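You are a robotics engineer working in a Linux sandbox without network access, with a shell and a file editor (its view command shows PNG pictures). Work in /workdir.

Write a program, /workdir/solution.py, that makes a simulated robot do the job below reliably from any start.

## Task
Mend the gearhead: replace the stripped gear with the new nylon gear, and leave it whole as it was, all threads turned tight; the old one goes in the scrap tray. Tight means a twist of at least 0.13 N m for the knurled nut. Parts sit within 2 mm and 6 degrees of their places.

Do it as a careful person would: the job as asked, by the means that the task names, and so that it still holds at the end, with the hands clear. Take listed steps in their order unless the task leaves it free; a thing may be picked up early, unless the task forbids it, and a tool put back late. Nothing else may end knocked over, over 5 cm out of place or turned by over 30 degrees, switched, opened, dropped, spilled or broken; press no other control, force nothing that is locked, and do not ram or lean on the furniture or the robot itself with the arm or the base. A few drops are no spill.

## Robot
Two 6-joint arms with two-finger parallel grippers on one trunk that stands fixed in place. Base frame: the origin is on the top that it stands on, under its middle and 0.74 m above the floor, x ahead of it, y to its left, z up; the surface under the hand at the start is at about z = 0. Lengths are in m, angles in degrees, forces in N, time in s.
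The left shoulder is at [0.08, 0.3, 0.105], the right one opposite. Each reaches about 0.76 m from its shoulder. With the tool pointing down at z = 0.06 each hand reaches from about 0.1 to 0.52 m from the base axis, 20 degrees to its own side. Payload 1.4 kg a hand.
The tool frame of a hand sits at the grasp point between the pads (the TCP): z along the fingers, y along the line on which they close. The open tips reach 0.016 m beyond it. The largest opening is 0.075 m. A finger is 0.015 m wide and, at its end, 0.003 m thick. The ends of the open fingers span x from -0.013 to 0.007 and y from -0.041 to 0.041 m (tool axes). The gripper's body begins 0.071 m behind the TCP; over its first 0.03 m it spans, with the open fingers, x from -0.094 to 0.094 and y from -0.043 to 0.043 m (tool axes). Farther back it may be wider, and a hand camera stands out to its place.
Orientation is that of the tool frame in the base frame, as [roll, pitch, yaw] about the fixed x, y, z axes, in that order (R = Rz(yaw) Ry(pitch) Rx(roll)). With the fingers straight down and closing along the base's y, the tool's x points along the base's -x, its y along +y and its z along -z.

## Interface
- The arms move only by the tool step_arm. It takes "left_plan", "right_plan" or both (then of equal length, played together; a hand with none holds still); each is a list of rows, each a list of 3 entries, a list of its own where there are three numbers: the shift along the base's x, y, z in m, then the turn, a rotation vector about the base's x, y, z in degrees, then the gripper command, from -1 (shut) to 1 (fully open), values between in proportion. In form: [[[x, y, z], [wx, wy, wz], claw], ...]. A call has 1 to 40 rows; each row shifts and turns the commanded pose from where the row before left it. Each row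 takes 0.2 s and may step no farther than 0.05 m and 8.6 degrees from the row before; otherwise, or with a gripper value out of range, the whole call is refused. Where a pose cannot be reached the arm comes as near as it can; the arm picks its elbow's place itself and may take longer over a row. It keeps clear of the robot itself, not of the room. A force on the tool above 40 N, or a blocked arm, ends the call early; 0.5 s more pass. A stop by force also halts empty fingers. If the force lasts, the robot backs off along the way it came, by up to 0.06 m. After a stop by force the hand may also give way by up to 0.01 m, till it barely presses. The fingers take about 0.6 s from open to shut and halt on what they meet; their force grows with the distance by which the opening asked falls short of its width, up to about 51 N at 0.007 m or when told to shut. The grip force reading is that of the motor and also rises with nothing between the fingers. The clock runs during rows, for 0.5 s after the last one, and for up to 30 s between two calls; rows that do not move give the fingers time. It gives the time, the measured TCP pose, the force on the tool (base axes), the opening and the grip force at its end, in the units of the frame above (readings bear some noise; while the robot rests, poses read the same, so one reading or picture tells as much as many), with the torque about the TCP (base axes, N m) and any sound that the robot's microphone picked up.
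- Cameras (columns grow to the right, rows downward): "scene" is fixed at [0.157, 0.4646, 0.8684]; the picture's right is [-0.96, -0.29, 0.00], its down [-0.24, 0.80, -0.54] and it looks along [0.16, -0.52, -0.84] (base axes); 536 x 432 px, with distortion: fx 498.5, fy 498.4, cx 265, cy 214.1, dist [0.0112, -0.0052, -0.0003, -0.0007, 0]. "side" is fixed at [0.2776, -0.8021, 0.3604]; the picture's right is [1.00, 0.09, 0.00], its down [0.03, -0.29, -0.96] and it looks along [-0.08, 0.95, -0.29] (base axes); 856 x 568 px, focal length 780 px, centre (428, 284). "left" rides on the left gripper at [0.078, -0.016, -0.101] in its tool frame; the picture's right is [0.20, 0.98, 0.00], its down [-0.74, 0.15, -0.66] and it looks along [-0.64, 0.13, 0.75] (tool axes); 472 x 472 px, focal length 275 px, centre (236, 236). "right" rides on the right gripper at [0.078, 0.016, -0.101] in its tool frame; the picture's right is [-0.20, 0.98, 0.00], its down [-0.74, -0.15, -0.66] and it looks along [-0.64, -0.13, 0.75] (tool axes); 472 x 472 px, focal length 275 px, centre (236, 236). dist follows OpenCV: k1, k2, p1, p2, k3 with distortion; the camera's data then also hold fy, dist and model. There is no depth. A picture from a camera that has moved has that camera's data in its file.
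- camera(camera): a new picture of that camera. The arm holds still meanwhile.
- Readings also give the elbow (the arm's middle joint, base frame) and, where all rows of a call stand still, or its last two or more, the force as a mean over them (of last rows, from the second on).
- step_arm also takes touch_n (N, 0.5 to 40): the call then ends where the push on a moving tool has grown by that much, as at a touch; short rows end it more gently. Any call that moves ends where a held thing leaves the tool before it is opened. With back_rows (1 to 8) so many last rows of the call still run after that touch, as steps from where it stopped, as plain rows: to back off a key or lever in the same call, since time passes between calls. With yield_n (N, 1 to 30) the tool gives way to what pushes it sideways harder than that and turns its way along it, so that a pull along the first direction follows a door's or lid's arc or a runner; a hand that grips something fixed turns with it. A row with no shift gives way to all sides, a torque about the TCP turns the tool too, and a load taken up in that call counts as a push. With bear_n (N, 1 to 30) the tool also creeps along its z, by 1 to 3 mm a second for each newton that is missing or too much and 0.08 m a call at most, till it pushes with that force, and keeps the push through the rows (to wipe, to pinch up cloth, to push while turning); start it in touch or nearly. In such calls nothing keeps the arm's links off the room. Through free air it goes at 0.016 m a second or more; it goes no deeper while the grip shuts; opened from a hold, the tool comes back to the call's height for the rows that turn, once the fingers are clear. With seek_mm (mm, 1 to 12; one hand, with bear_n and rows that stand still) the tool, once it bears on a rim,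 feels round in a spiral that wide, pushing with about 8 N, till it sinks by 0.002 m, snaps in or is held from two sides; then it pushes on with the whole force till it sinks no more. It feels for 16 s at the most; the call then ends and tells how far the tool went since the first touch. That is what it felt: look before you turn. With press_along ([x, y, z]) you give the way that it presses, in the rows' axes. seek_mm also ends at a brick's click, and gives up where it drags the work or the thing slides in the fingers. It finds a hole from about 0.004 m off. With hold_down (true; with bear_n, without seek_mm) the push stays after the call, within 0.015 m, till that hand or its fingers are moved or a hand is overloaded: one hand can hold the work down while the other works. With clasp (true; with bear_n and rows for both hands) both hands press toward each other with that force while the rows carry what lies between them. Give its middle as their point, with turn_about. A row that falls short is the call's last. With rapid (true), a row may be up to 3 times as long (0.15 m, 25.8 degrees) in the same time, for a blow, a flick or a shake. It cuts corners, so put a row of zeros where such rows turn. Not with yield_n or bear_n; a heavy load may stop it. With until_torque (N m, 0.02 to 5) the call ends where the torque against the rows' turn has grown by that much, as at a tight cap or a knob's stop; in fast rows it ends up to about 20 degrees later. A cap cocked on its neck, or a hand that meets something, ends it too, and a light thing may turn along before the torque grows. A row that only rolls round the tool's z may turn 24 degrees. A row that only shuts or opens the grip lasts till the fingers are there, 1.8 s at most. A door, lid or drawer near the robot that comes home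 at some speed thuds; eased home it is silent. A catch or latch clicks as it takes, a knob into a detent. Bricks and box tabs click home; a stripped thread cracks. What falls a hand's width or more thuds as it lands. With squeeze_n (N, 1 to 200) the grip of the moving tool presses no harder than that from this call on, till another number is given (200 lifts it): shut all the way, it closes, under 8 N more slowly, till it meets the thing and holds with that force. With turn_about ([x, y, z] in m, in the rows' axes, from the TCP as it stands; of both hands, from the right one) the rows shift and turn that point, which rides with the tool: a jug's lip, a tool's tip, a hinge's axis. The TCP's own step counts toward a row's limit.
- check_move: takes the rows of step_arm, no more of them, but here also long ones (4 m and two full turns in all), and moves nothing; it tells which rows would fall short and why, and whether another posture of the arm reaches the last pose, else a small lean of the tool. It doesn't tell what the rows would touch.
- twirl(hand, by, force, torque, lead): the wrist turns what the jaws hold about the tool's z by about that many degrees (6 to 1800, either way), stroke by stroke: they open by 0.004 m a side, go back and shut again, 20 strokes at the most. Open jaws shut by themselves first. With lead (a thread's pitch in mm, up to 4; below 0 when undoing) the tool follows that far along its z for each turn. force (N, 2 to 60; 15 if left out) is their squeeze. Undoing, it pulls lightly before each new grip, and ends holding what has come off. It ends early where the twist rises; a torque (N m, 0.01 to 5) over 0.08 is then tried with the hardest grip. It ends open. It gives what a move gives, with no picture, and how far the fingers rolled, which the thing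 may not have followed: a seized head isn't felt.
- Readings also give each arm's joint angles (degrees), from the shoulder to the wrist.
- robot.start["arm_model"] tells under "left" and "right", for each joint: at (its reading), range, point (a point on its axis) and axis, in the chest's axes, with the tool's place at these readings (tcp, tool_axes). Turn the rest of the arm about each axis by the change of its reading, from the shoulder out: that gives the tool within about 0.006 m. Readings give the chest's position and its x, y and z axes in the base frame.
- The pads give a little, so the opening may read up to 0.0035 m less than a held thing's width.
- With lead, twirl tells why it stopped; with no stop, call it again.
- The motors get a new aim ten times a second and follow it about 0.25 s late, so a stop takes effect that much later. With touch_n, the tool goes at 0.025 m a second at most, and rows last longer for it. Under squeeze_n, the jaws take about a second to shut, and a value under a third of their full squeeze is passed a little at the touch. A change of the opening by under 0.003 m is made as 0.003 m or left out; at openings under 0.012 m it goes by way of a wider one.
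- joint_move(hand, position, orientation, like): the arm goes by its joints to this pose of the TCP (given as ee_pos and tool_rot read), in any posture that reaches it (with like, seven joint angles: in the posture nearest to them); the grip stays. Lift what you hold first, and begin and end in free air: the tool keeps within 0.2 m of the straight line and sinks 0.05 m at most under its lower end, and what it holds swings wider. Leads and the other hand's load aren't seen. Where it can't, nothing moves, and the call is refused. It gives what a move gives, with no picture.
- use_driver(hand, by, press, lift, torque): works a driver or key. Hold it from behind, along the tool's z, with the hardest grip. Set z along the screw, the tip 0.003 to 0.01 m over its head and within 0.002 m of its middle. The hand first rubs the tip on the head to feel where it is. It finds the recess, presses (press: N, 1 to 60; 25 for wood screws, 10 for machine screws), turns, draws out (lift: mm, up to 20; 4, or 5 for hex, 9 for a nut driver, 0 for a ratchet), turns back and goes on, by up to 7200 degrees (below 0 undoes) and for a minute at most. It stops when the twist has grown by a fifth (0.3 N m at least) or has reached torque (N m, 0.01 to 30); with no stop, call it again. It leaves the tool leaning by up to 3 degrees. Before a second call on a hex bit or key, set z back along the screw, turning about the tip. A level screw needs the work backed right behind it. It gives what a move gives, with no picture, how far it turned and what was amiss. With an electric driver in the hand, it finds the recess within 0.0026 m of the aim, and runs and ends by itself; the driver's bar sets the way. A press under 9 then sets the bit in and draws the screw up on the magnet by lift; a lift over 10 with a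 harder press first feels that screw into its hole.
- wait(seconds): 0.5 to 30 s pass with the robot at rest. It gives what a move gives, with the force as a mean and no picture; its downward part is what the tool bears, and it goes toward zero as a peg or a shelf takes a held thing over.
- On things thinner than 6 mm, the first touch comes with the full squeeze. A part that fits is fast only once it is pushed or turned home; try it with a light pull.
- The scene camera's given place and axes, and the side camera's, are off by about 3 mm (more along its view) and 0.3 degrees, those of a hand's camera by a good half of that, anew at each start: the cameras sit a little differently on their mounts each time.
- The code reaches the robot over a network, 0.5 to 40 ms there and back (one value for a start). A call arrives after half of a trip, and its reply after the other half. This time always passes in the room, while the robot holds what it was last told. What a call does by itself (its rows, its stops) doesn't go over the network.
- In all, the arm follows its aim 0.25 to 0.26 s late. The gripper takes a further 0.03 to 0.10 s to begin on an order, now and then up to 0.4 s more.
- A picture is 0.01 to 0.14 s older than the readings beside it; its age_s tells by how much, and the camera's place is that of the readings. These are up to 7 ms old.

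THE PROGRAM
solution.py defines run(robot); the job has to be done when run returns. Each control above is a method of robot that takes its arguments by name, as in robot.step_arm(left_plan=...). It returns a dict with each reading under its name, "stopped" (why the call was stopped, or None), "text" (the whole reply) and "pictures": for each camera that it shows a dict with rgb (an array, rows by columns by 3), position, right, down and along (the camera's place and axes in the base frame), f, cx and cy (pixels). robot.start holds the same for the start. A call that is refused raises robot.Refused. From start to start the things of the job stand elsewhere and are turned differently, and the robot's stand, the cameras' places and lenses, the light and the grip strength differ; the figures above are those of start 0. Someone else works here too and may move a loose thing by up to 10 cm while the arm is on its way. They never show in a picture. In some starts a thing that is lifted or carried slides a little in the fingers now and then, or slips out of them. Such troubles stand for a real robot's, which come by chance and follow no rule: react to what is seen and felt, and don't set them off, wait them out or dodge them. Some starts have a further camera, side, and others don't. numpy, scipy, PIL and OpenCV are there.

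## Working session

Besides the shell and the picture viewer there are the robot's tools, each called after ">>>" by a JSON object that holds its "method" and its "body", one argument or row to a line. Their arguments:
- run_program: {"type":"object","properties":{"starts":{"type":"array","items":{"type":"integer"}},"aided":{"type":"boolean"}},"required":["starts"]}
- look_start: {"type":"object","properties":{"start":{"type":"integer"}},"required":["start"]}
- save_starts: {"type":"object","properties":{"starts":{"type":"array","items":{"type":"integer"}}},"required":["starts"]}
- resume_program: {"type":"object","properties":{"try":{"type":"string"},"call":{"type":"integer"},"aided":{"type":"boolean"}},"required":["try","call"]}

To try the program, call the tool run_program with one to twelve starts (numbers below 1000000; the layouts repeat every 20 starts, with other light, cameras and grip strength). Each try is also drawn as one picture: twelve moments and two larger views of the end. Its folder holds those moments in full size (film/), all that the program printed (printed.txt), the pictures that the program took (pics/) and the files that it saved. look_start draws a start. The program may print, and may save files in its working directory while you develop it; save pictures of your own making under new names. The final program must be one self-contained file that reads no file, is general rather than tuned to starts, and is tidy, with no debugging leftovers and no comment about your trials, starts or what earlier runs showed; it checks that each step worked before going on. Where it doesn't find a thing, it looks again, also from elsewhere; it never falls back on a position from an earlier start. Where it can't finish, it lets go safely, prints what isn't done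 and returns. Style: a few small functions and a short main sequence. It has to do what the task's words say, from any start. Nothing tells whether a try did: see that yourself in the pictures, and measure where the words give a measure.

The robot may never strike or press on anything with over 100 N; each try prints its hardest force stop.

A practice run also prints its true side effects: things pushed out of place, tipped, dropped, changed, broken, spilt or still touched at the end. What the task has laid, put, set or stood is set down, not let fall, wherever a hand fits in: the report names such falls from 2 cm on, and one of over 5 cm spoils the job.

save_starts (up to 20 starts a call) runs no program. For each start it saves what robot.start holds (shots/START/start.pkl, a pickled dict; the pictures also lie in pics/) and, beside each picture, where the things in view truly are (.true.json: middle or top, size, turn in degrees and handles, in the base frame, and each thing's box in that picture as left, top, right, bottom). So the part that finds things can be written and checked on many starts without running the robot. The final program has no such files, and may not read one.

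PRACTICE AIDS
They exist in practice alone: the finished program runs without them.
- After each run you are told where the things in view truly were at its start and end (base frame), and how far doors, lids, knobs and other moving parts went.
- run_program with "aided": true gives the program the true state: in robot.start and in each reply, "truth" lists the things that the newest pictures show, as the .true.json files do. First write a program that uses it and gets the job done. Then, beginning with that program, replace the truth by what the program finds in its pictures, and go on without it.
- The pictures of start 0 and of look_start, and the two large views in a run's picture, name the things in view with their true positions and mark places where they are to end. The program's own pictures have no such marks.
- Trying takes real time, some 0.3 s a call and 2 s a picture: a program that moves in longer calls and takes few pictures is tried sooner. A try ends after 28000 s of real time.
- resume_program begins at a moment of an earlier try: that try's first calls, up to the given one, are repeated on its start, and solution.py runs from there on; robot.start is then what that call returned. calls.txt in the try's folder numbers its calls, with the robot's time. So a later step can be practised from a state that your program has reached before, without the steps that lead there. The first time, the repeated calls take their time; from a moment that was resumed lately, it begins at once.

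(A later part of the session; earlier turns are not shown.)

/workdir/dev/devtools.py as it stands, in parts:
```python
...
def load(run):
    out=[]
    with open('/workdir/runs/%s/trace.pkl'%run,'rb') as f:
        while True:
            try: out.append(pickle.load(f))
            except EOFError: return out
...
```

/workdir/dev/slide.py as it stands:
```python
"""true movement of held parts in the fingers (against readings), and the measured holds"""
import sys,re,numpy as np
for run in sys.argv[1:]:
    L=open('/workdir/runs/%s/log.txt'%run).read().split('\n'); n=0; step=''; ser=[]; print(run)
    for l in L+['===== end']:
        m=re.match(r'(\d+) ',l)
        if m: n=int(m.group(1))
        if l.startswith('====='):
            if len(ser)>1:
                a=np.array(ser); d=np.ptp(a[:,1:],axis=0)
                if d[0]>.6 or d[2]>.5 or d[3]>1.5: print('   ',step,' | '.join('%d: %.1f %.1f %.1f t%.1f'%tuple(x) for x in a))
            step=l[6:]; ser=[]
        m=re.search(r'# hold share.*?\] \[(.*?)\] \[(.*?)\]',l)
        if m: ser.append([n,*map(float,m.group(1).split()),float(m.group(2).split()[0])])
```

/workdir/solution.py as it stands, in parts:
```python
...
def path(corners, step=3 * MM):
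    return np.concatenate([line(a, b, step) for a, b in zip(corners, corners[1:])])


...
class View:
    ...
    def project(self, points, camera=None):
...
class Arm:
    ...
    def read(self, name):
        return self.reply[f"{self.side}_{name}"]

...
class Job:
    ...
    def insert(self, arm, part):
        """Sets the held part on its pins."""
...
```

>>> {"method": "run_program", "body": {
  "starts": [0,1,2,3,4,8,12,13,16,19],
  "aided": true
}}

```text
start 0: the program ran to its end; ended at 554 s after 413 calls; force stops 0; side effects: none; picture: runs/019_start0/film.png
truly, at the start (base frame, m): gearhead cover middle [0.32, -0.08, 0.041], turned -90.0 degrees; new nylon gear middle [0.258, -0.239, 0.008], turned -179.0 degrees; output gear middle [0.32, -0.11, 0.051], turned -90.0 degrees; knurled nut middle [0.3, -0.021, 0.06], turned -90.0 degrees; knurled nut middle [0.34, -0.021, 0.06], turned -90.0 degrees; knurled nut middle [0.3, -0.139, 0.06], turned -90.0 degrees; knurled nut middle [0.339, -0.139, 0.06], turned -90.0 degrees; scrap top [0.481, 0.233, 0.004], turned -128.0 degrees; scrap tray middle [0.481, 0.233, 0.018], turned -128.0 degrees; parts tray middle [0.39, -0.41, 0.01], turned -90.0 degrees; gearhead leaflet middle [0.548, -0.09, 0.133], turned -102.0 degrees; taped stock carton middle [0.695, -0.53, 0.055], turned -94.0 degrees
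truly, at the end (base frame, m): gearhead cover middle [0.155, -0.097, 0.017], turned -90.0 degrees; brass gear middle [0.32, -0.05, 0.031], turned -90.0 degrees; new nylon gear middle [0.284, -0.27, 0.008], turned 165.0 degrees; output gear middle [0.321, -0.116, 0.045], turned 91.0 degrees; knurled nut middle [0.137, -0.069, 0.036], turned -180.0 degrees; knurled nut middle [0.163, -0.107, 0.036], turned 155.0 degrees; knurled nut middle [0.227, -0.15, 0.007], turned 160.0 degrees; knurled nut middle [0.314, -0.224, 0.007], turned 67.0 degrees; stripped gear middle [0.32, -0.079, 0.039], turned -90.0 degrees; scrap top [0.481, 0.233, 0.004], turned -128.0 degrees; parts tray middle [0.39, -0.41, 0.01], turned -90.0 degrees; scrap tray middle [0.481, 0.233, 0.018], turned -128.0 degrees; gearhead leaflet middle [0.548, -0.09, 0.133], turned -102.0 degrees
nut from [-54. -74. 104.] to [-94. -69.   7.] tilt 0 yaw 160.0
nut from [ 20. -59. 103.] to [ 18. -58.  65.] tilt 0 yaw -165.0
nut from [-18.   6. 104.] to [-19.  29.  60.] tilt 0 yaw -179.0
nut from [  6. -26.  98.] to [ 7. -9. 60.] tilt 0 yaw 155.0
output gear from [ -3. -80.  81.] to [ -0. -35.  45.] tilt 97 yaw 91.0
new gear from [ -38. -191.   10.] to [ -37. -189.    8.] tilt 0 yaw 165.0

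start 1: the program ran to its end; ended at 539 s after 410 calls; force stops 0; side effects: none; picture: runs/019_start1/film.png
truly, at the start (base frame, m): gearhead cover middle [0.27, -0.08, 0.041], turned -90.0 degrees; new nylon gear middle [0.372, 0.007, 0.008], turned -176.0 degrees; output gear middle [0.27, -0.11, 0.051], turned -90.0 degrees; knurled nut middle [0.25, -0.021, 0.06], turned -90.0 degrees; knurled nut middle [0.29, -0.021, 0.06], turned -90.0 degrees; knurled nut middle [0.25, -0.139, 0.06], turned -90.0 degrees; knurled nut middle [0.289, -0.139, 0.06], turned -90.0 degrees; scrap top [0.209, 0.162, 0.004], turned -56.0 degrees; parts tray middle [0.34, -0.41, 0.01], turned -90.0 degrees; scrap tray middle [0.209, 0.162, 0.018], turned -56.0 degrees; gearhead leaflet middle [0.578, -0.012, 0.133], turned -77.0 degrees; taped stock carton middle [0.645, -0.53, 0.055], turned -94.0 degrees
truly, at the end (base frame, m): gearhead cover middle [0.167, -0.106, 0.017], turned -90.0 degrees; brass gear middle [0.27, -0.051, 0.031], turned -90.0 degrees; new nylon gear middle [0.336, -0.224, 0.008], turned 157.0 degrees; output gear middle [0.27, -0.11, 0.051], turned -90.0 degrees; knurled nut middle [0.199, -0.008, 0.007], turned -52.0 degrees; knurled nut middle [0.27, -0.224, 0.007], turned 50.0 degrees; knurled nut middle [0.255, -0.163, 0.025], turned 159.0 degrees; knurled nut middle [0.294, -0.315, 0.009], turned -140.0 degrees; stripped gear middle [0.27, -0.079, 0.039], turned -90.0 degrees; scrap top [0.209, 0.162, 0.004], turned -56.0 degrees; scrap tray middle [0.209, 0.162, 0.018], turned -56.0 degrees; parts tray middle [0.34, -0.41, 0.01], turned -90.0 degrees; gearhead leaflet middle [0.578, -0.012, 0.133], turned -77.0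 degrees; taped stock carton middle [0.645, -0.53, 0.055], turned -94.0 degrees
nut from [-14. -90. 102.] to [-13. -83.  25.] tilt 0 yaw 159.0
nut from [ 15. -86. 101.] to [  25. -235.    9.] tilt 90 yaw -140.0
nut from [-15.  43. 103.] to [-4. 51. 62.] tilt 90 yaw -73.0
nut from [21. 62. 99.] to [21. 59. 65.] tilt 0 yaw -162.0
output gear from [ -0. -30.  41.] to [  2. -30.  51.] tilt 0 yaw -90.0
new gear from [  53. -161.   99.] to [  68. -145.    8.] tilt 0 yaw 157.0

start 2: the program ran to its end; ended at 562 s after 430 calls; force stops 0; side effects: none; picture: runs/019_start2/film.png
truly, at the start (base frame, m): gearhead cover middle [0.32, -0.03, 0.041], turned -90.0 degrees; new nylon gear middle [0.277, -0.213, 0.008], turned 15.0 degrees; output gear middle [0.32, -0.06, 0.051], turned -90.0 degrees; knurled nut middle [0.3, 0.029, 0.06], turned -90.0 degrees; knurled nut middle [0.34, 0.029, 0.06], turned -90.0 degrees; knurled nut middle [0.3, -0.089, 0.06], turned -90.0 degrees; knurled nut middle [0.339, -0.089, 0.06], turned -90.0 degrees; scrap top [0.337, 0.3, 0.004], turned -68.0 degrees; scrap tray middle [0.337, 0.3, 0.018], turned -68.0 degrees; parts tray middle [0.39, -0.36, 0.01], turned -90.0 degrees; gearhead leaflet middle [0.627, -0.024, 0.133], turned -75.0 degrees; taped stock carton middle [0.695, -0.48, 0.055], turned -94.0 degrees
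truly, at the end (base frame, m): gearhead cover middle [0.195, -0.128, 0.017], turned -90.0 degrees; brass gear middle [0.32, -0.001, 0.031], turned -90.0 degrees; new nylon gear middle [0.29, -0.227, 0.008], turned 23.0 degrees; output gear middle [0.332, -0.12, 0.044], turned -118.0 degrees; knurled nut middle [0.291, 0.049, 0.013], turned 170.0 degrees; knurled nut middle [0.188, -0.085, 0.036], turned 40.0 degrees; knurled nut middle [0.175, -0.187, 0.036], turned -162.0 degrees; knurled nut middle [0.262, -0.053, 0.007], turned -113.0 degrees; stripped gear middle [0.32, -0.029, 0.039], turned -90.0 degrees; scrap top [0.337, 0.3, 0.004], turned -68.0 degrees; scrap tray middle [0.337, 0.3, 0.018], turned -68.0 degrees; parts tray middle [0.39, -0.36, 0.01], turned -90.0 degrees; gearhead leaflet middle [0.627, -0.024, 0.133], turned -75.0 degrees
nut from [-16. -59. 101.] to [ 19. -69.  60.] tilt 0 yaw -90.0
nut from [-24. -87. 102.] to [-59. -32.   7.] tilt 180 yaw -113.0
nut from [-33.  90. 102.] to [-21. -68.  65.] tilt 0 yaw -162.0
nut from [ 10.  68. 102.] to [-9. 34. 60.] tilt 180 yaw 40.0
output gear from [  18. -112.   81.] to [  10. -100.   44.] tilt 0 yaw -118.0
stripped gear from [ 0.  0. 52.] to [-1. -9. 39.] tilt 0 yaw -90.0
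new gear from [ -46. -156.  101.] to [ -32. -206.    8.] tilt 180 yaw 23.0

start 3: the program ran to its end; ended at 227 s after 154 calls; force stops 0; side effects: none; picture: runs/019_start3/film.png
truly, at the start (base frame, m): gearhead cover middle [0.22, -0.13, 0.041], turned -90.0 degrees; new nylon gear middle [0.3, -0.22, 0.008], turned -164.0 degrees; output gear middle [0.22, -0.16, 0.051], turned -90.0 degrees; knurled nut middle [0.2, -0.071, 0.06], turned -90.0 degrees; knurled nut middle [0.24, -0.071, 0.06], turned -90.0 degrees; knurled nut middle [0.2, -0.189, 0.06], turned -90.0 degrees; knurled nut middle [0.239, -0.189, 0.06], turned -90.0 degrees; scrap top [0.245, 0.064, 0.004], turned -121.0 degrees; parts tray middle [0.29, -0.46, 0.01], turned -90.0 degrees; scrap tray middle [0.245, 0.064, 0.018], turned -121.0 degrees; gearhead leaflet middle [0.512, -0.017, 0.133], turned -78.0 degrees; taped stock carton middle [0.595, -0.58, 0.055], turned -94.0 degrees
truly, at the end (base frame, m): gearhead cover middle [0.22, -0.13, 0.041], turned -90.0 degrees; new nylon gear middle [0.3, -0.22, 0.008], turned -164.0 degrees; output gear middle [0.22, -0.16, 0.051], turned -90.0 degrees; knurled nut middle [0.201, -0.071, 0.06], turned -90.0 degrees; knurled nut middle [0.24, -0.071, 0.06], turned -90.0 degrees; knurled nut middle [0.135, -0.254, 0.009], turned 128.0 degrees; knurled nut middle [0.053, -0.022, 0.009], turned 155.0 degrees; scrap top [0.245, 0.064, 0.004], turned -121.0 degrees; scrap tray middle [0.245, 0.064, 0.018], turned -121.0 degrees; gearhead leaflet middle [0.512, -0.017, 0.133], turned -78.0 degrees
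nut from [  0. -86. 102.] to [ -82. -126.    9.] tilt 90 yaw 128.0
nut from [ 29. -84. 103.] to [-163.  106.    9.] tilt 90 yaw 155.0
TROUBLE the right hand was stopped on its way

start 4: the program ran to its end; ended at 476 s after 337 calls; force stops 0; side effects: none; picture: runs/019_start4/film.png
truly, at the start (base frame, m): gearhead cover middle [0.27, 0.02, 0.041], turned -90.0 degrees; new nylon gear middle [0.093, 0.002, 0.008], turned 99.0 degrees; output gear middle [0.27, -0.01, 0.051], turned -90.0 degrees; knurled nut middle [0.25, 0.079, 0.06], turned -90.0 degrees; knurled nut middle [0.29, 0.079, 0.06], turned -90.0 degrees; knurled nut middle [0.25, -0.039, 0.06], turned -90.0 degrees; knurled nut middle [0.289, -0.039, 0.06], turned -90.0 degrees; scrap top [0.38, 0.342, 0.004], turned -61.0 degrees; scrap tray middle [0.38, 0.342, 0.018], turned -61.0 degrees; parts tray middle [0.34, -0.31, 0.01], turned -90.0 degrees; taped stock carton middle [0.645, -0.43, 0.055], turned -94.0 degrees; gearhead leaflet middle [0.573, -0.016, 0.133], turned -79.0 degrees
truly, at the end (base frame, m): gearhead cover middle [0.274, 0.022, 0.076], turned -89.0 degrees; brass gear middle [0.27, 0.049, 0.031], turned -90.0 degrees; new nylon gear middle [0.093, 0.002, 0.008], turned 99.0 degrees; output gear middle [0.27, -0.01, 0.051], turned -90.0 degrees; knurled nut middle [0.191, 0.074, 0.009], turned 32.0 degrees; knurled nut middle [0.199, 0.206, 0.007], turned -69.0 degrees; knurled nut middle [0.24, -0.061, 0.013], turned 173.0 degrees; knurled nut middle [0.257, -0.097, 0.009], turned 171.0 degrees; stripped gear middle [0.27, 0.021, 0.039], turned -90.0 degrees; scrap top [0.38, 0.342, 0.004], turned -61.0 degrees; parts tray middle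 [0.34, -0.31, 0.01], turned -90.0 degrees; gearhead leaflet middle [0.573, -0.016, 0.133], turned -79.0 degrees; scrap tray middle [0.38, 0.342, 0.018], turned -61.0 degrees; taped stock carton middle [0.645, -0.43, 0.055], turned -94.0 degrees
nut from [-36. -87. 102.] to [-29. -79.  13.] tilt 0 yaw 173.0
nut from [ -25. -101.  102.] to [ -12. -115.    9.] tilt 90 yaw 171.0
nut from [-28.  93. 103.] to [-78.  55.   9.] tilt 90 yaw 32.0
nut from [ -8. 100. 103.] to [-71. 187.   7.] tilt 180 yaw -69.0
cover from [-37. -49.  97.] to [ 5.  4. 76.] tilt 0 yaw -89.0

start 8: the program ran to its end; ended at 515 s after 389 calls; force stops 0; side effects: none; picture: runs/019_start8/film.png
truly, at the start (base frame, m): gearhead cover middle [0.32, -0.08, 0.041], turned -90.0 degrees; new nylon gear middle [0.329, -0.218, 0.008], turned -51.0 degrees; output gear middle [0.32, -0.11, 0.051], turned -90.0 degrees; knurled nut middle [0.3, -0.021, 0.06], turned -90.0 degrees; knurled nut middle [0.34, -0.021, 0.06], turned -90.0 degrees; knurled nut middle [0.3, -0.139, 0.06], turned -90.0 degrees; knurled nut middle [0.339, -0.139, 0.06], turned -90.0 degrees; scrap top [0.284, 0.259, 0.004], turned -63.0 degrees; scrap tray middle [0.284, 0.259, 0.018], turned -63.0 degrees; parts tray middle [0.39, -0.41, 0.01], turned -90.0 degrees; gearhead leaflet middle [0.583, -0.034, 0.133], turned -80.0 degrees; taped stock carton middle [0.695, -0.53, 0.055], turned -94.0 degrees
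truly, at the end (base frame, m): gearhead cover middle [0.215, -0.138, 0.017], turned -90.0 degrees; brass gear middle [0.32, -0.051, 0.031], turned -90.0 degrees; new nylon gear middle [0.276, -0.236, 0.008], turned -60.0 degrees; output gear middle [0.329, -0.14, 0.046], turned -176.0 degrees; knurled nut middle [0.153, 0.009, 0.009], turned 125.0 degrees; knurled nut middle [0.23, -0.097, 0.036], turned -173.0 degrees; knurled nut middle [0.196, -0.197, 0.036], turned -166.0 degrees; knurled nut middle [0.493, -0.144, 0.009], turned 39.0 degrees; stripped gear middle [0.32, -0.079, 0.039], turned -90.0 degrees; scrap top [0.284, 0.259, 0.004], turned -63.0 degrees; scrap tray middle [0.284, 0.259, 0.018], turned -63.0 degrees; parts tray middle [0.39, -0.41, 0.01], turned -90.0 degrees; gearhead leaflet middle [0.583, -0.034, 0.133], turned -80.0 degrees
nut from [-20. -60. 101.] to [-24. -54.  65.] tilt 0 yaw -166.0
nut from [ -2. -86. 102.] to [169. -60.   9.] tilt 90 yaw 39.0
nut from [-30. -14. 102.] to [-171.   95.    9.] tilt 90 yaw 125.0
nut from [  7.  20. 101.] to [11. 46. 60.] tilt 0 yaw -173.0
output gear from [-11. -65.  81.] to [  5. -55.  46.] tilt 90 yaw -176.0
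new gear from [ -42. -155.   32.] to [ -49. -151.    8.] tilt 0 yaw -60.0

start 12: the program ran to its end; ended at 502 s after 359 calls; force stops 0; side effects: none; picture: runs/019_start12/film.png
truly, at the start (base frame, m): gearhead cover middle [0.32, -0.03, 0.041], turned -90.0 degrees; new nylon gear middle [0.286, -0.212, 0.008], turned 52.0 degrees; output gear middle [0.32, -0.06, 0.051], turned -90.0 degrees; knurled nut middle [0.3, 0.029, 0.06], turned -90.0 degrees; knurled nut middle [0.34, 0.029, 0.06], turned -90.0 degrees; knurled nut middle [0.3, -0.089, 0.06], turned -90.0 degrees; knurled nut middle [0.339, -0.089, 0.06], turned -90.0 degrees; scrap top [0.308, 0.207, 0.004], turned -91.0 degrees; parts tray middle [0.39, -0.36, 0.01], turned -90.0 degrees; scrap tray middle [0.308, 0.207, 0.018], turned -91.0 degrees; gearhead leaflet middle [0.624, -0.072, 0.133], turned -85.0 degrees; taped stock carton middle [0.695, -0.48, 0.055], turned -94.0 degrees
truly, at the end (base frame, m): gearhead cover middle [0.32, -0.03, 0.041], turned -90.0 degrees; new nylon gear middle [0.286, -0.212, 0.008], turned 52.0 degrees; output gear middle [0.32, -0.06, 0.051], turned -90.0 degrees; knurled nut middle [0.172, 0.086, 0.009], turned -167.0 degrees; knurled nut middle [0.32, 0.13, 0.007], turned 128.0 degrees; knurled nut middle [0.248, -0.161, 0.007], turned 42.0 degrees; knurled nut middle [0.317, -0.093, 0.06], turned 176.0 degrees; scrap top [0.308, 0.208, 0.004], turned -91.0 degrees; scrap tray middle [0.308, 0.208, 0.018], turned -91.0 degrees; gearhead leaflet middle [0.624, -0.072, 0.133], turned -85.0 degrees; parts tray middle [0.39, -0.36, 0.01], turned -90.0 degrees
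nut from [-18. -58. 101.] to [-18. -61.  65.] tilt 0 yaw -178.0
nut from [-21. -69. 102.] to [ -2. -66.  60.] tilt 0 yaw 177.0
nut from [-55. 107. 102.] to [-146.  114.    9.] tilt 90 yaw -167.0
nut from [-19.  83. 101.] to [  2. 158.   7.] tilt 180 yaw 128.0
cover from [ 1.  1. 61.] to [ 2. -2. 41.] tilt 0 yaw -90.0

start 13: the program ran to its end; ended at 509 s after 387 calls; force stops 0; side effects: none; picture: runs/019_start13/film.png
truly, at the start (base frame, m): gearhead cover middle [0.27, -0.13, 0.041], turned -90.0 degrees; new nylon gear middle [0.255, -0.001, 0.008], turned 113.0 degrees; output gear middle [0.27, -0.16, 0.051], turned -90.0 degrees; knurled nut middle [0.25, -0.071, 0.06], turned -90.0 degrees; knurled nut middle [0.29, -0.071, 0.06], turned -90.0 degrees; knurled nut middle [0.25, -0.189, 0.06], turned -90.0 degrees; knurled nut middle [0.289, -0.189, 0.06], turned -90.0 degrees; scrap top [0.252, 0.145, 0.004], turned -71.0 degrees; parts tray middle [0.34, -0.46, 0.01], turned -90.0 degrees; scrap tray middle [0.252, 0.145, 0.018], turned -71.0 degrees; gearhead leaflet middle [0.529, -0.003, 0.133], turned -77.0 degrees; taped stock carton middle [0.645, -0.58, 0.055], turned -94.0 degrees
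truly, at the end (base frame, m): gearhead cover middle [0.37, -0.251, 0.017], turned -90.0 degrees; brass gear middle [0.27, -0.1, 0.031], turned -90.0 degrees; new nylon gear middle [0.214, -0.083, 0.01], turned -123.0 degrees; output gear middle [0.262, -0.186, 0.04], turned 91.0 degrees; knurled nut middle [0.354, -0.226, 0.036], turned 173.0 degrees; knurled nut middle [0.387, -0.233, 0.036], turned 166.0 degrees; knurled nut middle [0.159, -0.194, 0.007], turned -3.0 degrees; knurled nut middle [0.351, -0.388, 0.007], turned 10.0 degrees; stripped gear middle [0.27, -0.13, 0.039], turned -88.0 degrees; scrap top [0.252, 0.145, 0.004], turned -71.0 degrees; scrap tray middle [0.252, 0.145, 0.018], turned -71.0 degrees; gearhead leaflet middle [0.529, -0.003, 0.133], turned -77.0 degrees; parts tray middle [0.34, -0.464, 0.01], turned -90.0 degrees
nut from [ -9. -90. 103.] to [-113.  -65.    7.] tilt 180 yaw -3.0
nut from [ 17. -72. 103.] to [  78. -260.    7.] tilt 0 yaw 10.0
nut from [-13.  13. 104.] to [-17.  23.  60.] tilt 0 yaw 173.0
nut from [ 17.   9. 104.] to [16. 16. 60.] tilt 0 yaw 166.0
output gear from [  5. -54.  85.] to [-10. -58.  40.] tilt 123 yaw 91.0
new gear from [ -2. -10. 104.] to [-57.  45.  10.] tilt 161 yaw -123.0

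start 16: the program ran to its end; ended at 519 s after 390 calls; force stops 0; side effects: gh nut on the floor; picture: runs/019_start16/film.png
truly, at the start (base frame, m): gearhead cover middle [0.27, -0.08, 0.041], turned -90.0 degrees; new nylon gear middle [0.37, -0.193, 0.008], turned 20.0 degrees; output gear middle [0.27, -0.11, 0.051], turned -90.0 degrees; knurled nut middle [0.25, -0.021, 0.06], turned -90.0 degrees; knurled nut middle [0.29, -0.021, 0.06], turned -90.0 degrees; knurled nut middle [0.25, -0.139, 0.06], turned -90.0 degrees; knurled nut middle [0.289, -0.139, 0.06], turned -90.0 degrees; scrap top [0.216, 0.151, 0.004], turned -65.0 degrees; parts tray middle [0.34, -0.41, 0.01], turned -90.0 degrees; gearhead leaflet middle [0.556, -0.156, 0.133], turned -87.0 degrees; scrap tray middle [0.216, 0.151, 0.018], turned -65.0 degrees; taped stock carton middle [0.645, -0.53, 0.055], turned -94.0 degrees
truly, at the end (base frame, m): gearhead cover middle [0.167, -0.087, 0.017], turned -90.0 degrees; brass gear middle [0.27, -0.05, 0.031], turned -90.0 degrees; new nylon gear middle [0.32, -0.23, 0.008], turned 28.0 degrees; output gear middle [0.248, -0.11, 0.049], turned -90.0 degrees; knurled nut middle [0.155, -0.074, 0.036], turned 166.0 degrees; knurled nut middle [0.181, -0.09, 0.036], turned 152.0 degrees; knurled nut middle [0.286, -0.922, -0.731], turned 96.0 degrees; knurled nut middle [0.288, -0.293, 0.007], turned 178.0 degrees; stripped gear middle [0.27, -0.079, 0.039], turned -92.0 degrees; scrap top [0.216, 0.151, 0.004], turned -65.0 degrees; parts tray middle [0.34, -0.41, 0.01], turned -90.0 degrees; scrap tray middle [0.216, 0.151, 0.018], turned -65.0 degrees; gearhead leaflet middle [0.556, -0.156, 0.133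], turned -87.0 degrees
nut from [-16. -77. 104.] to [ 22. -43.  60.] tilt 0 yaw -90.0
nut from [ 18. -77. 104.] to [  21. -197.    7.] tilt 180 yaw 178.0
nut from [-11.  -2. 103.] to [  21. -826. -731.] tilt 90 yaw 96.0
nut from [ 15. -23. 104.] to [16. 13. 60.] tilt 0 yaw 152.0
output gear from [ 23. -76.  81.] to [-20. -14.  49.] tilt 54 yaw -90.0
new gear from [  55. -152.   57.] to [  53. -134.    8.] tilt 0 yaw 28.0

start 19: the program ran to its end; ended at 506 s after 382 calls; force stops 0; side effects: gh nut on the floor; picture: runs/019_start19/film.png
truly, at the start (base frame, m): gearhead cover middle [0.32, -0.08, 0.041], turned -90.0 degrees; new nylon gear middle [0.232, -0.135, 0.008], turned -122.0 degrees; output gear middle [0.32, -0.11, 0.051], turned -90.0 degrees; knurled nut middle [0.3, -0.021, 0.06], turned -90.0 degrees; knurled nut middle [0.34, -0.021, 0.06], turned -90.0 degrees; knurled nut middle [0.3, -0.139, 0.06], turned -90.0 degrees; knurled nut middle [0.339, -0.139, 0.06], turned -90.0 degrees; scrap top [0.372, 0.208, 0.004], turned -115.0 degrees; scrap tray middle [0.372, 0.208, 0.018], turned -115.0 degrees; parts tray middle [0.39, -0.41, 0.01], turned -90.0 degrees; gearhead leaflet middle [0.616, -0.069, 0.133], turned -105.0 degrees; taped stock carton middle [0.695, -0.53, 0.055], turned -94.0 degrees
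truly, at the end (base frame, m): gearhead cover middle [0.292, -0.284, 0.017], turned -90.0 degrees; brass gear middle [0.32, -0.051, 0.031], turned -90.0 degrees; new nylon gear middle [0.23, -0.148, 0.008], turned -120.0 degrees; output gear middle [0.32, -0.11, 0.051], turned -89.0 degrees; knurled nut middle [0.105, -0.251, 0.009], turned 12.0 degrees; knurled nut middle [0.381, -0.008, 0.009], turned -100.0 degrees; knurled nut middle [0.232, -0.372, 0.007], turned 140.0 degrees; stripped gear middle [0.32, -0.079, 0.039], turned -92.0 degrees; scrap top [0.372, 0.208, 0.004], turned -115.0 degrees; scrap tray middle [0.372, 0.208, 0.018], turned -115.0 degrees; parts tray middle [0.39, -0.41, 0.01], turned -90.0 degrees; gearhead leaflet middle [0.616, -0.069, 0.133], turned -105.0 degrees
nut from [-33. -91. 104.] to [-761.  -21. -731.] tilt 90 yaw -122.0
nut from [  8. -70. 102.] to [ -87. -287.    7.] tilt 180 yaw 140.0
nut from [-26.  33. 103.] to [-214. -166.    9.] tilt 90 yaw 12.0
nut from [ 23.  60. 102.] to [63. 76.  9.] tilt 90 yaw -100.0
output gear from [  9. -50.  81.] to [  2. -26.  51.] tilt 0 yaw -89.0
new gear from [-90. -67.  -0.] to [-88. -63.   8.] tilt 0 yaw -120.0
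```

```bash
cd /workdir/dev; cat > dd.py <<'E'
import pickle,glob,numpy as np,cv2,sys
sys.path.insert(0,'/workdir/dev')
def module(path='/workdir/solution.py'):
    ns={}; exec(compile(open(path).read(),path,'exec'),ns); ns['note']=lambda *a:None; return ns
def cases(pat='019_*'):
    for f in sorted(glob.glob('/workdir/runs/%s/data.pkl'%pat)):
        for i,d in enumerate(pickle.load(open(f,'rb'))):
            d['id']=f.split('/')[-2].split('start')[1]+'.%d'%i; yield d
def view(ns,p):
    v=object.__new__(ns['View']); v.__dict__.update(p); v.blocked=np.float32(p['blocked']); v.image=cv2.GaussianBlur(v.rgb.astype(np.float32),(0,0),.6); return v
def crop(v,c,r=70,size=230,im=None):
    u=v.project(np.array(c)).round().astype(int); im=v.rgb[...,::-1] if im is None else im
    u=np.clip(u,0,np.array(im.shape[1::-1])-1)
    return cv2.resize(cv2.copyMakeBorder(im,r,r,r,r,0)[u[1]:u[1]+2*r,u[0]:u[0]+2*r],(size,size),interpolation=cv2.INTER_CUBIC)
def sheet(ims,path,n=8):
    ims=list(ims)
    while len(ims)%n: ims.append(ims[0]*0)
    cv2.imwrite(path,np.vstack([np.hstack(ims[i:i+n]) for i in range(0,len(ims),n)]))
E
python3 - <<'E'
from dd import *
ns=module(); ims=[]
for d in cases():
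    t=d['truth']
    if not t or t['centre'][2]<0: continue
    if d['name'] in('output gear','cover') or (d['name']=='new gear' and t['tilt']):
        for p in (d['after'][0],d['after'][1],d['after'][2],(d['close'] or d['after'])[-1]):
            im=crop(view(ns,p),t['centre']); cv2.putText(im,'%s t%d'%(d['id'],t['tilt']),(2,12),0,.45,(0,255,255)); ims.append(im)
sheet(ims,'/tmp/a.png')
E
```

```text
(no output)
```

View /tmp/a.png

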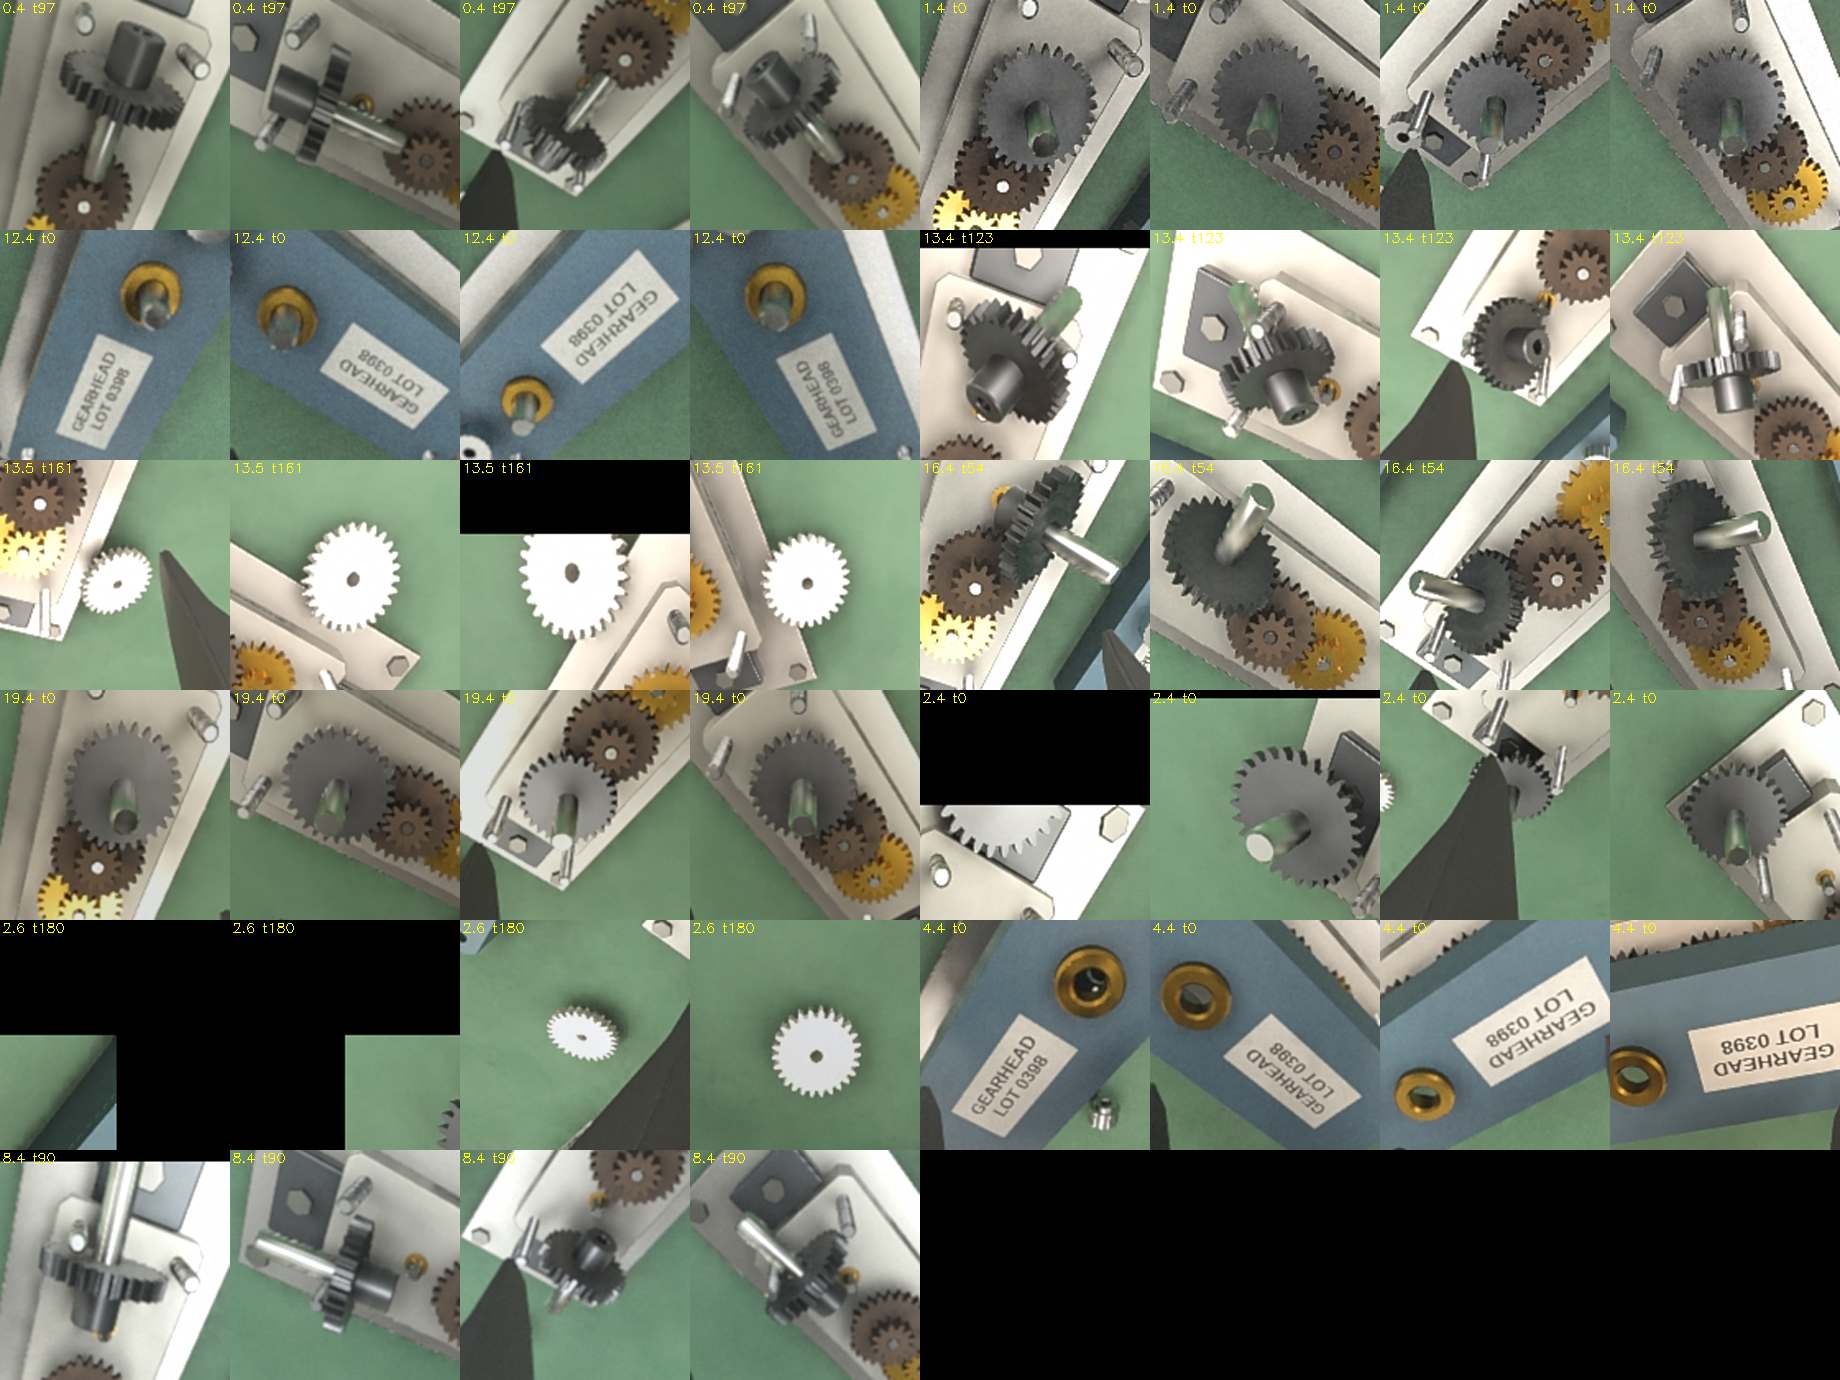

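```bash
cd /workdir; python3 dev/slide.py $(ls runs | grep ^018_) 2>&1 | cut -c1-300 | head -30; grep -n "injected\|camera scene\|camera side" runs/019_start2/log.txt | head; grep -A22 "camera side" runs/019_start2/log.txt | sed -n 20,50p | grep -v "truth\|#" | cut -c1-120; cd dev; python3 - <<'E'
from dd import *
ns=module(); ims=[]
for d in cases():
    t=d['truth']
    if not t or t['centre'][2]<0: continue
    if d['name']=='nut':
        for p in (d['close'] or d['after'])[-2:]:
            im=crop(view(ns,p),t['centre'],30,150); cv2.putText(im,'%s t%d z%d'%(d['id'],t['tilt'],t['centre'][2]*1000),(2,12),0,.45,(0,255,255)); ims.append(im)
sheet(ims,'/tmp/a.png',12)
E
```

```text
018_start108
018_start110
    take off stripped gear 282: 1.3 -0.1 23.0 t-0.2 | 285: 1.4 -0.0 23.0 t-0.6 | 305: -0.6 -0.0 22.8 t-0.1 | 307: -0.6 -0.0 22.9 t-0.2
018_start112
018_start115
018_start118
    take off stripped gear 281: 0.4 -0.0 22.7 t0.2 | 284: 0.6 -0.0 22.8 t-0.1 | 304: -0.2 -0.1 23.7 t-0.0 | 306: -0.0 -0.2 23.7 t-0.4
018_start119
    take off stripped gear 281: -1.8 -0.0 22.9 t0.1 | 284: -1.7 -0.1 22.9 t-0.2 | 306: -0.9 -0.1 23.0 t-0.2 | 308: -0.9 -0.0 23.0 t-0.4
018_start124
    take off cover 239: -17.8 0.0 28.2 t-0.3 | 242: -17.6 0.1 28.1 t-0.2 | 254: -18.5 -0.1 29.3 t0.0 | 256: -18.5 -0.1 29.2 t-0.0
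    take off stripped gear 295: -0.2 -0.1 23.0 t0.1 | 298: -0.2 -0.1 23.0 t-0.1 | 316: -1.6 0.1 23.2 t-0.2 | 318: -1.5 0.1 23.2 t-0.2
018_start127
    take off stripped gear 277: -0.9 -0.2 23.3 t-0.0 | 280: -0.9 -0.2 23.3 t-0.0 | 300: -0.7 0.0 24.3 t0.0 | 302: -0.7 0.0 24.3 t-0.4
    put on nut 606: -1.1 0.0 21.4 t0.6 | 608: -1.0 -0.1 21.4 t0.5 | 612: -1.0 -0.1 21.4 t0.5 | 617: -1.7 -0.1 21.3 t0.7 | 622: -1.7 -0.1 21.3 t0.9
018_start129
    take off stripped gear 277: -2.1 -0.1 23.1 t0.1 | 280: -2.1 -0.0 23.1 t0.0 | 301: -0.6 -0.0 22.7 t-0.4 | 303: -0.5 -0.1 22.7 t-0.3
018_start131
018_start146
    take off stripped gear 272: 0.5 -0.1 23.4 t0.1 | 275: 0.5 0.0 23.4 t-0.2 | 304: -1.1 0.0 23.6 t0.2 | 306: -1.1 -0.0 23.6 t0.2
018_start57
    take off stripped gear 280: -0.6 0.0 23.8 t0.4 | 283: -0.4 -0.0 23.8 t0.0 | 304: 0.2 -0.0 22.6 t-0.2 | 306: 0.3 -0.0 22.6 t-0.4
3:3 camera scene
4:4 camera side
141:@@@@@ injected drop of nut
163:84 camera scene
164:85 camera side
275:@@@@@ injected drop of nut
297:152 camera scene
298:153 camera side
413:@@@@@ injected drop of nut
435:222 camera scene
13 step l n10 d[-2.3  3.1 -1.9] w[   4.3   -9.7 -159.1] g75.0  -> t17/40 [317.6 -25.1 123.7] F [-2.6, 3.7, -1.5] Mz 0.04
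14 camera left
--
85 camera side
86 step r n8 d[ 79.6 244.2   1. ] w[  1.2   0.1 -14.5] g75.0  -> t125/298 [338.  -96.2 125.1] F [-3.6, -2.2, -2.0] Mz 0.
87 camera right
88 step r n7 d[4.8 2.8 0.1] w[-1.5 -1.  90. ] g75.0  -> t127/302 [343.8 -93.7 122.3] F [2.4, 2.2, 0.7] Mz -0.02 o74.9 gf
89 camera right
90 step r n6 d[-20.3  74.    1.3] w[-0.4 -0.8 60. ] g75.0  -> t129/306 [324.3 -20.2 124.8] F [2.7, 4.0, 1.2] Mz -0.01 o7
91 step r n1 d[0. 0. 0.] w[0. 0. 0.] g75.0  -> t130/307 [324.3 -20.6 124.4] F [1.3, 0.66, -0.16] Mz 0.01 o74.9 gf0 
92 camera right
93 step r n6 d[ 0.1 -5.6 -1.1] w[  0.9   1.3 -80. ] g75.0  -> t131/311 [322.6 -24.1 126.1] F [1.6, 1.7, 1.0] Mz 0.04 o74
94 step r n1 d[0. 0. 0.] w[0. 0. 0.] g75.0  -> t132/312 [322.4 -24.2 125.8] F [0.19, 0.27, 0.4] Mz 0.0 o74.9 gf0 
95 camera right
96 step r n7 d[-4.7 -1.4  0.4] w[  1.3   1.3 -80. ] g75.0  -> t134/316 [317.2 -25.2 123.8] F [3.6, 3.0, 1.4] Mz 0.0 o74.
97 step r n1 d[0. 0. 0.] w[0. 0. 0.] g75.0  -> t135/317 [317.4 -25.7 123.3] F [1.21, 1.18, 0.47] Mz 0.0 o74.9 gf0 
98 camera right
--
153 camera side
154 step r n8 d[  1.9 281.3   1.3] w[ 1.5  0.1 -0.7] g75.0  -> t225/546 [262.  -59.2 126.2] F [2.6, 1.2, -0.4] Mz 0.01 o
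```

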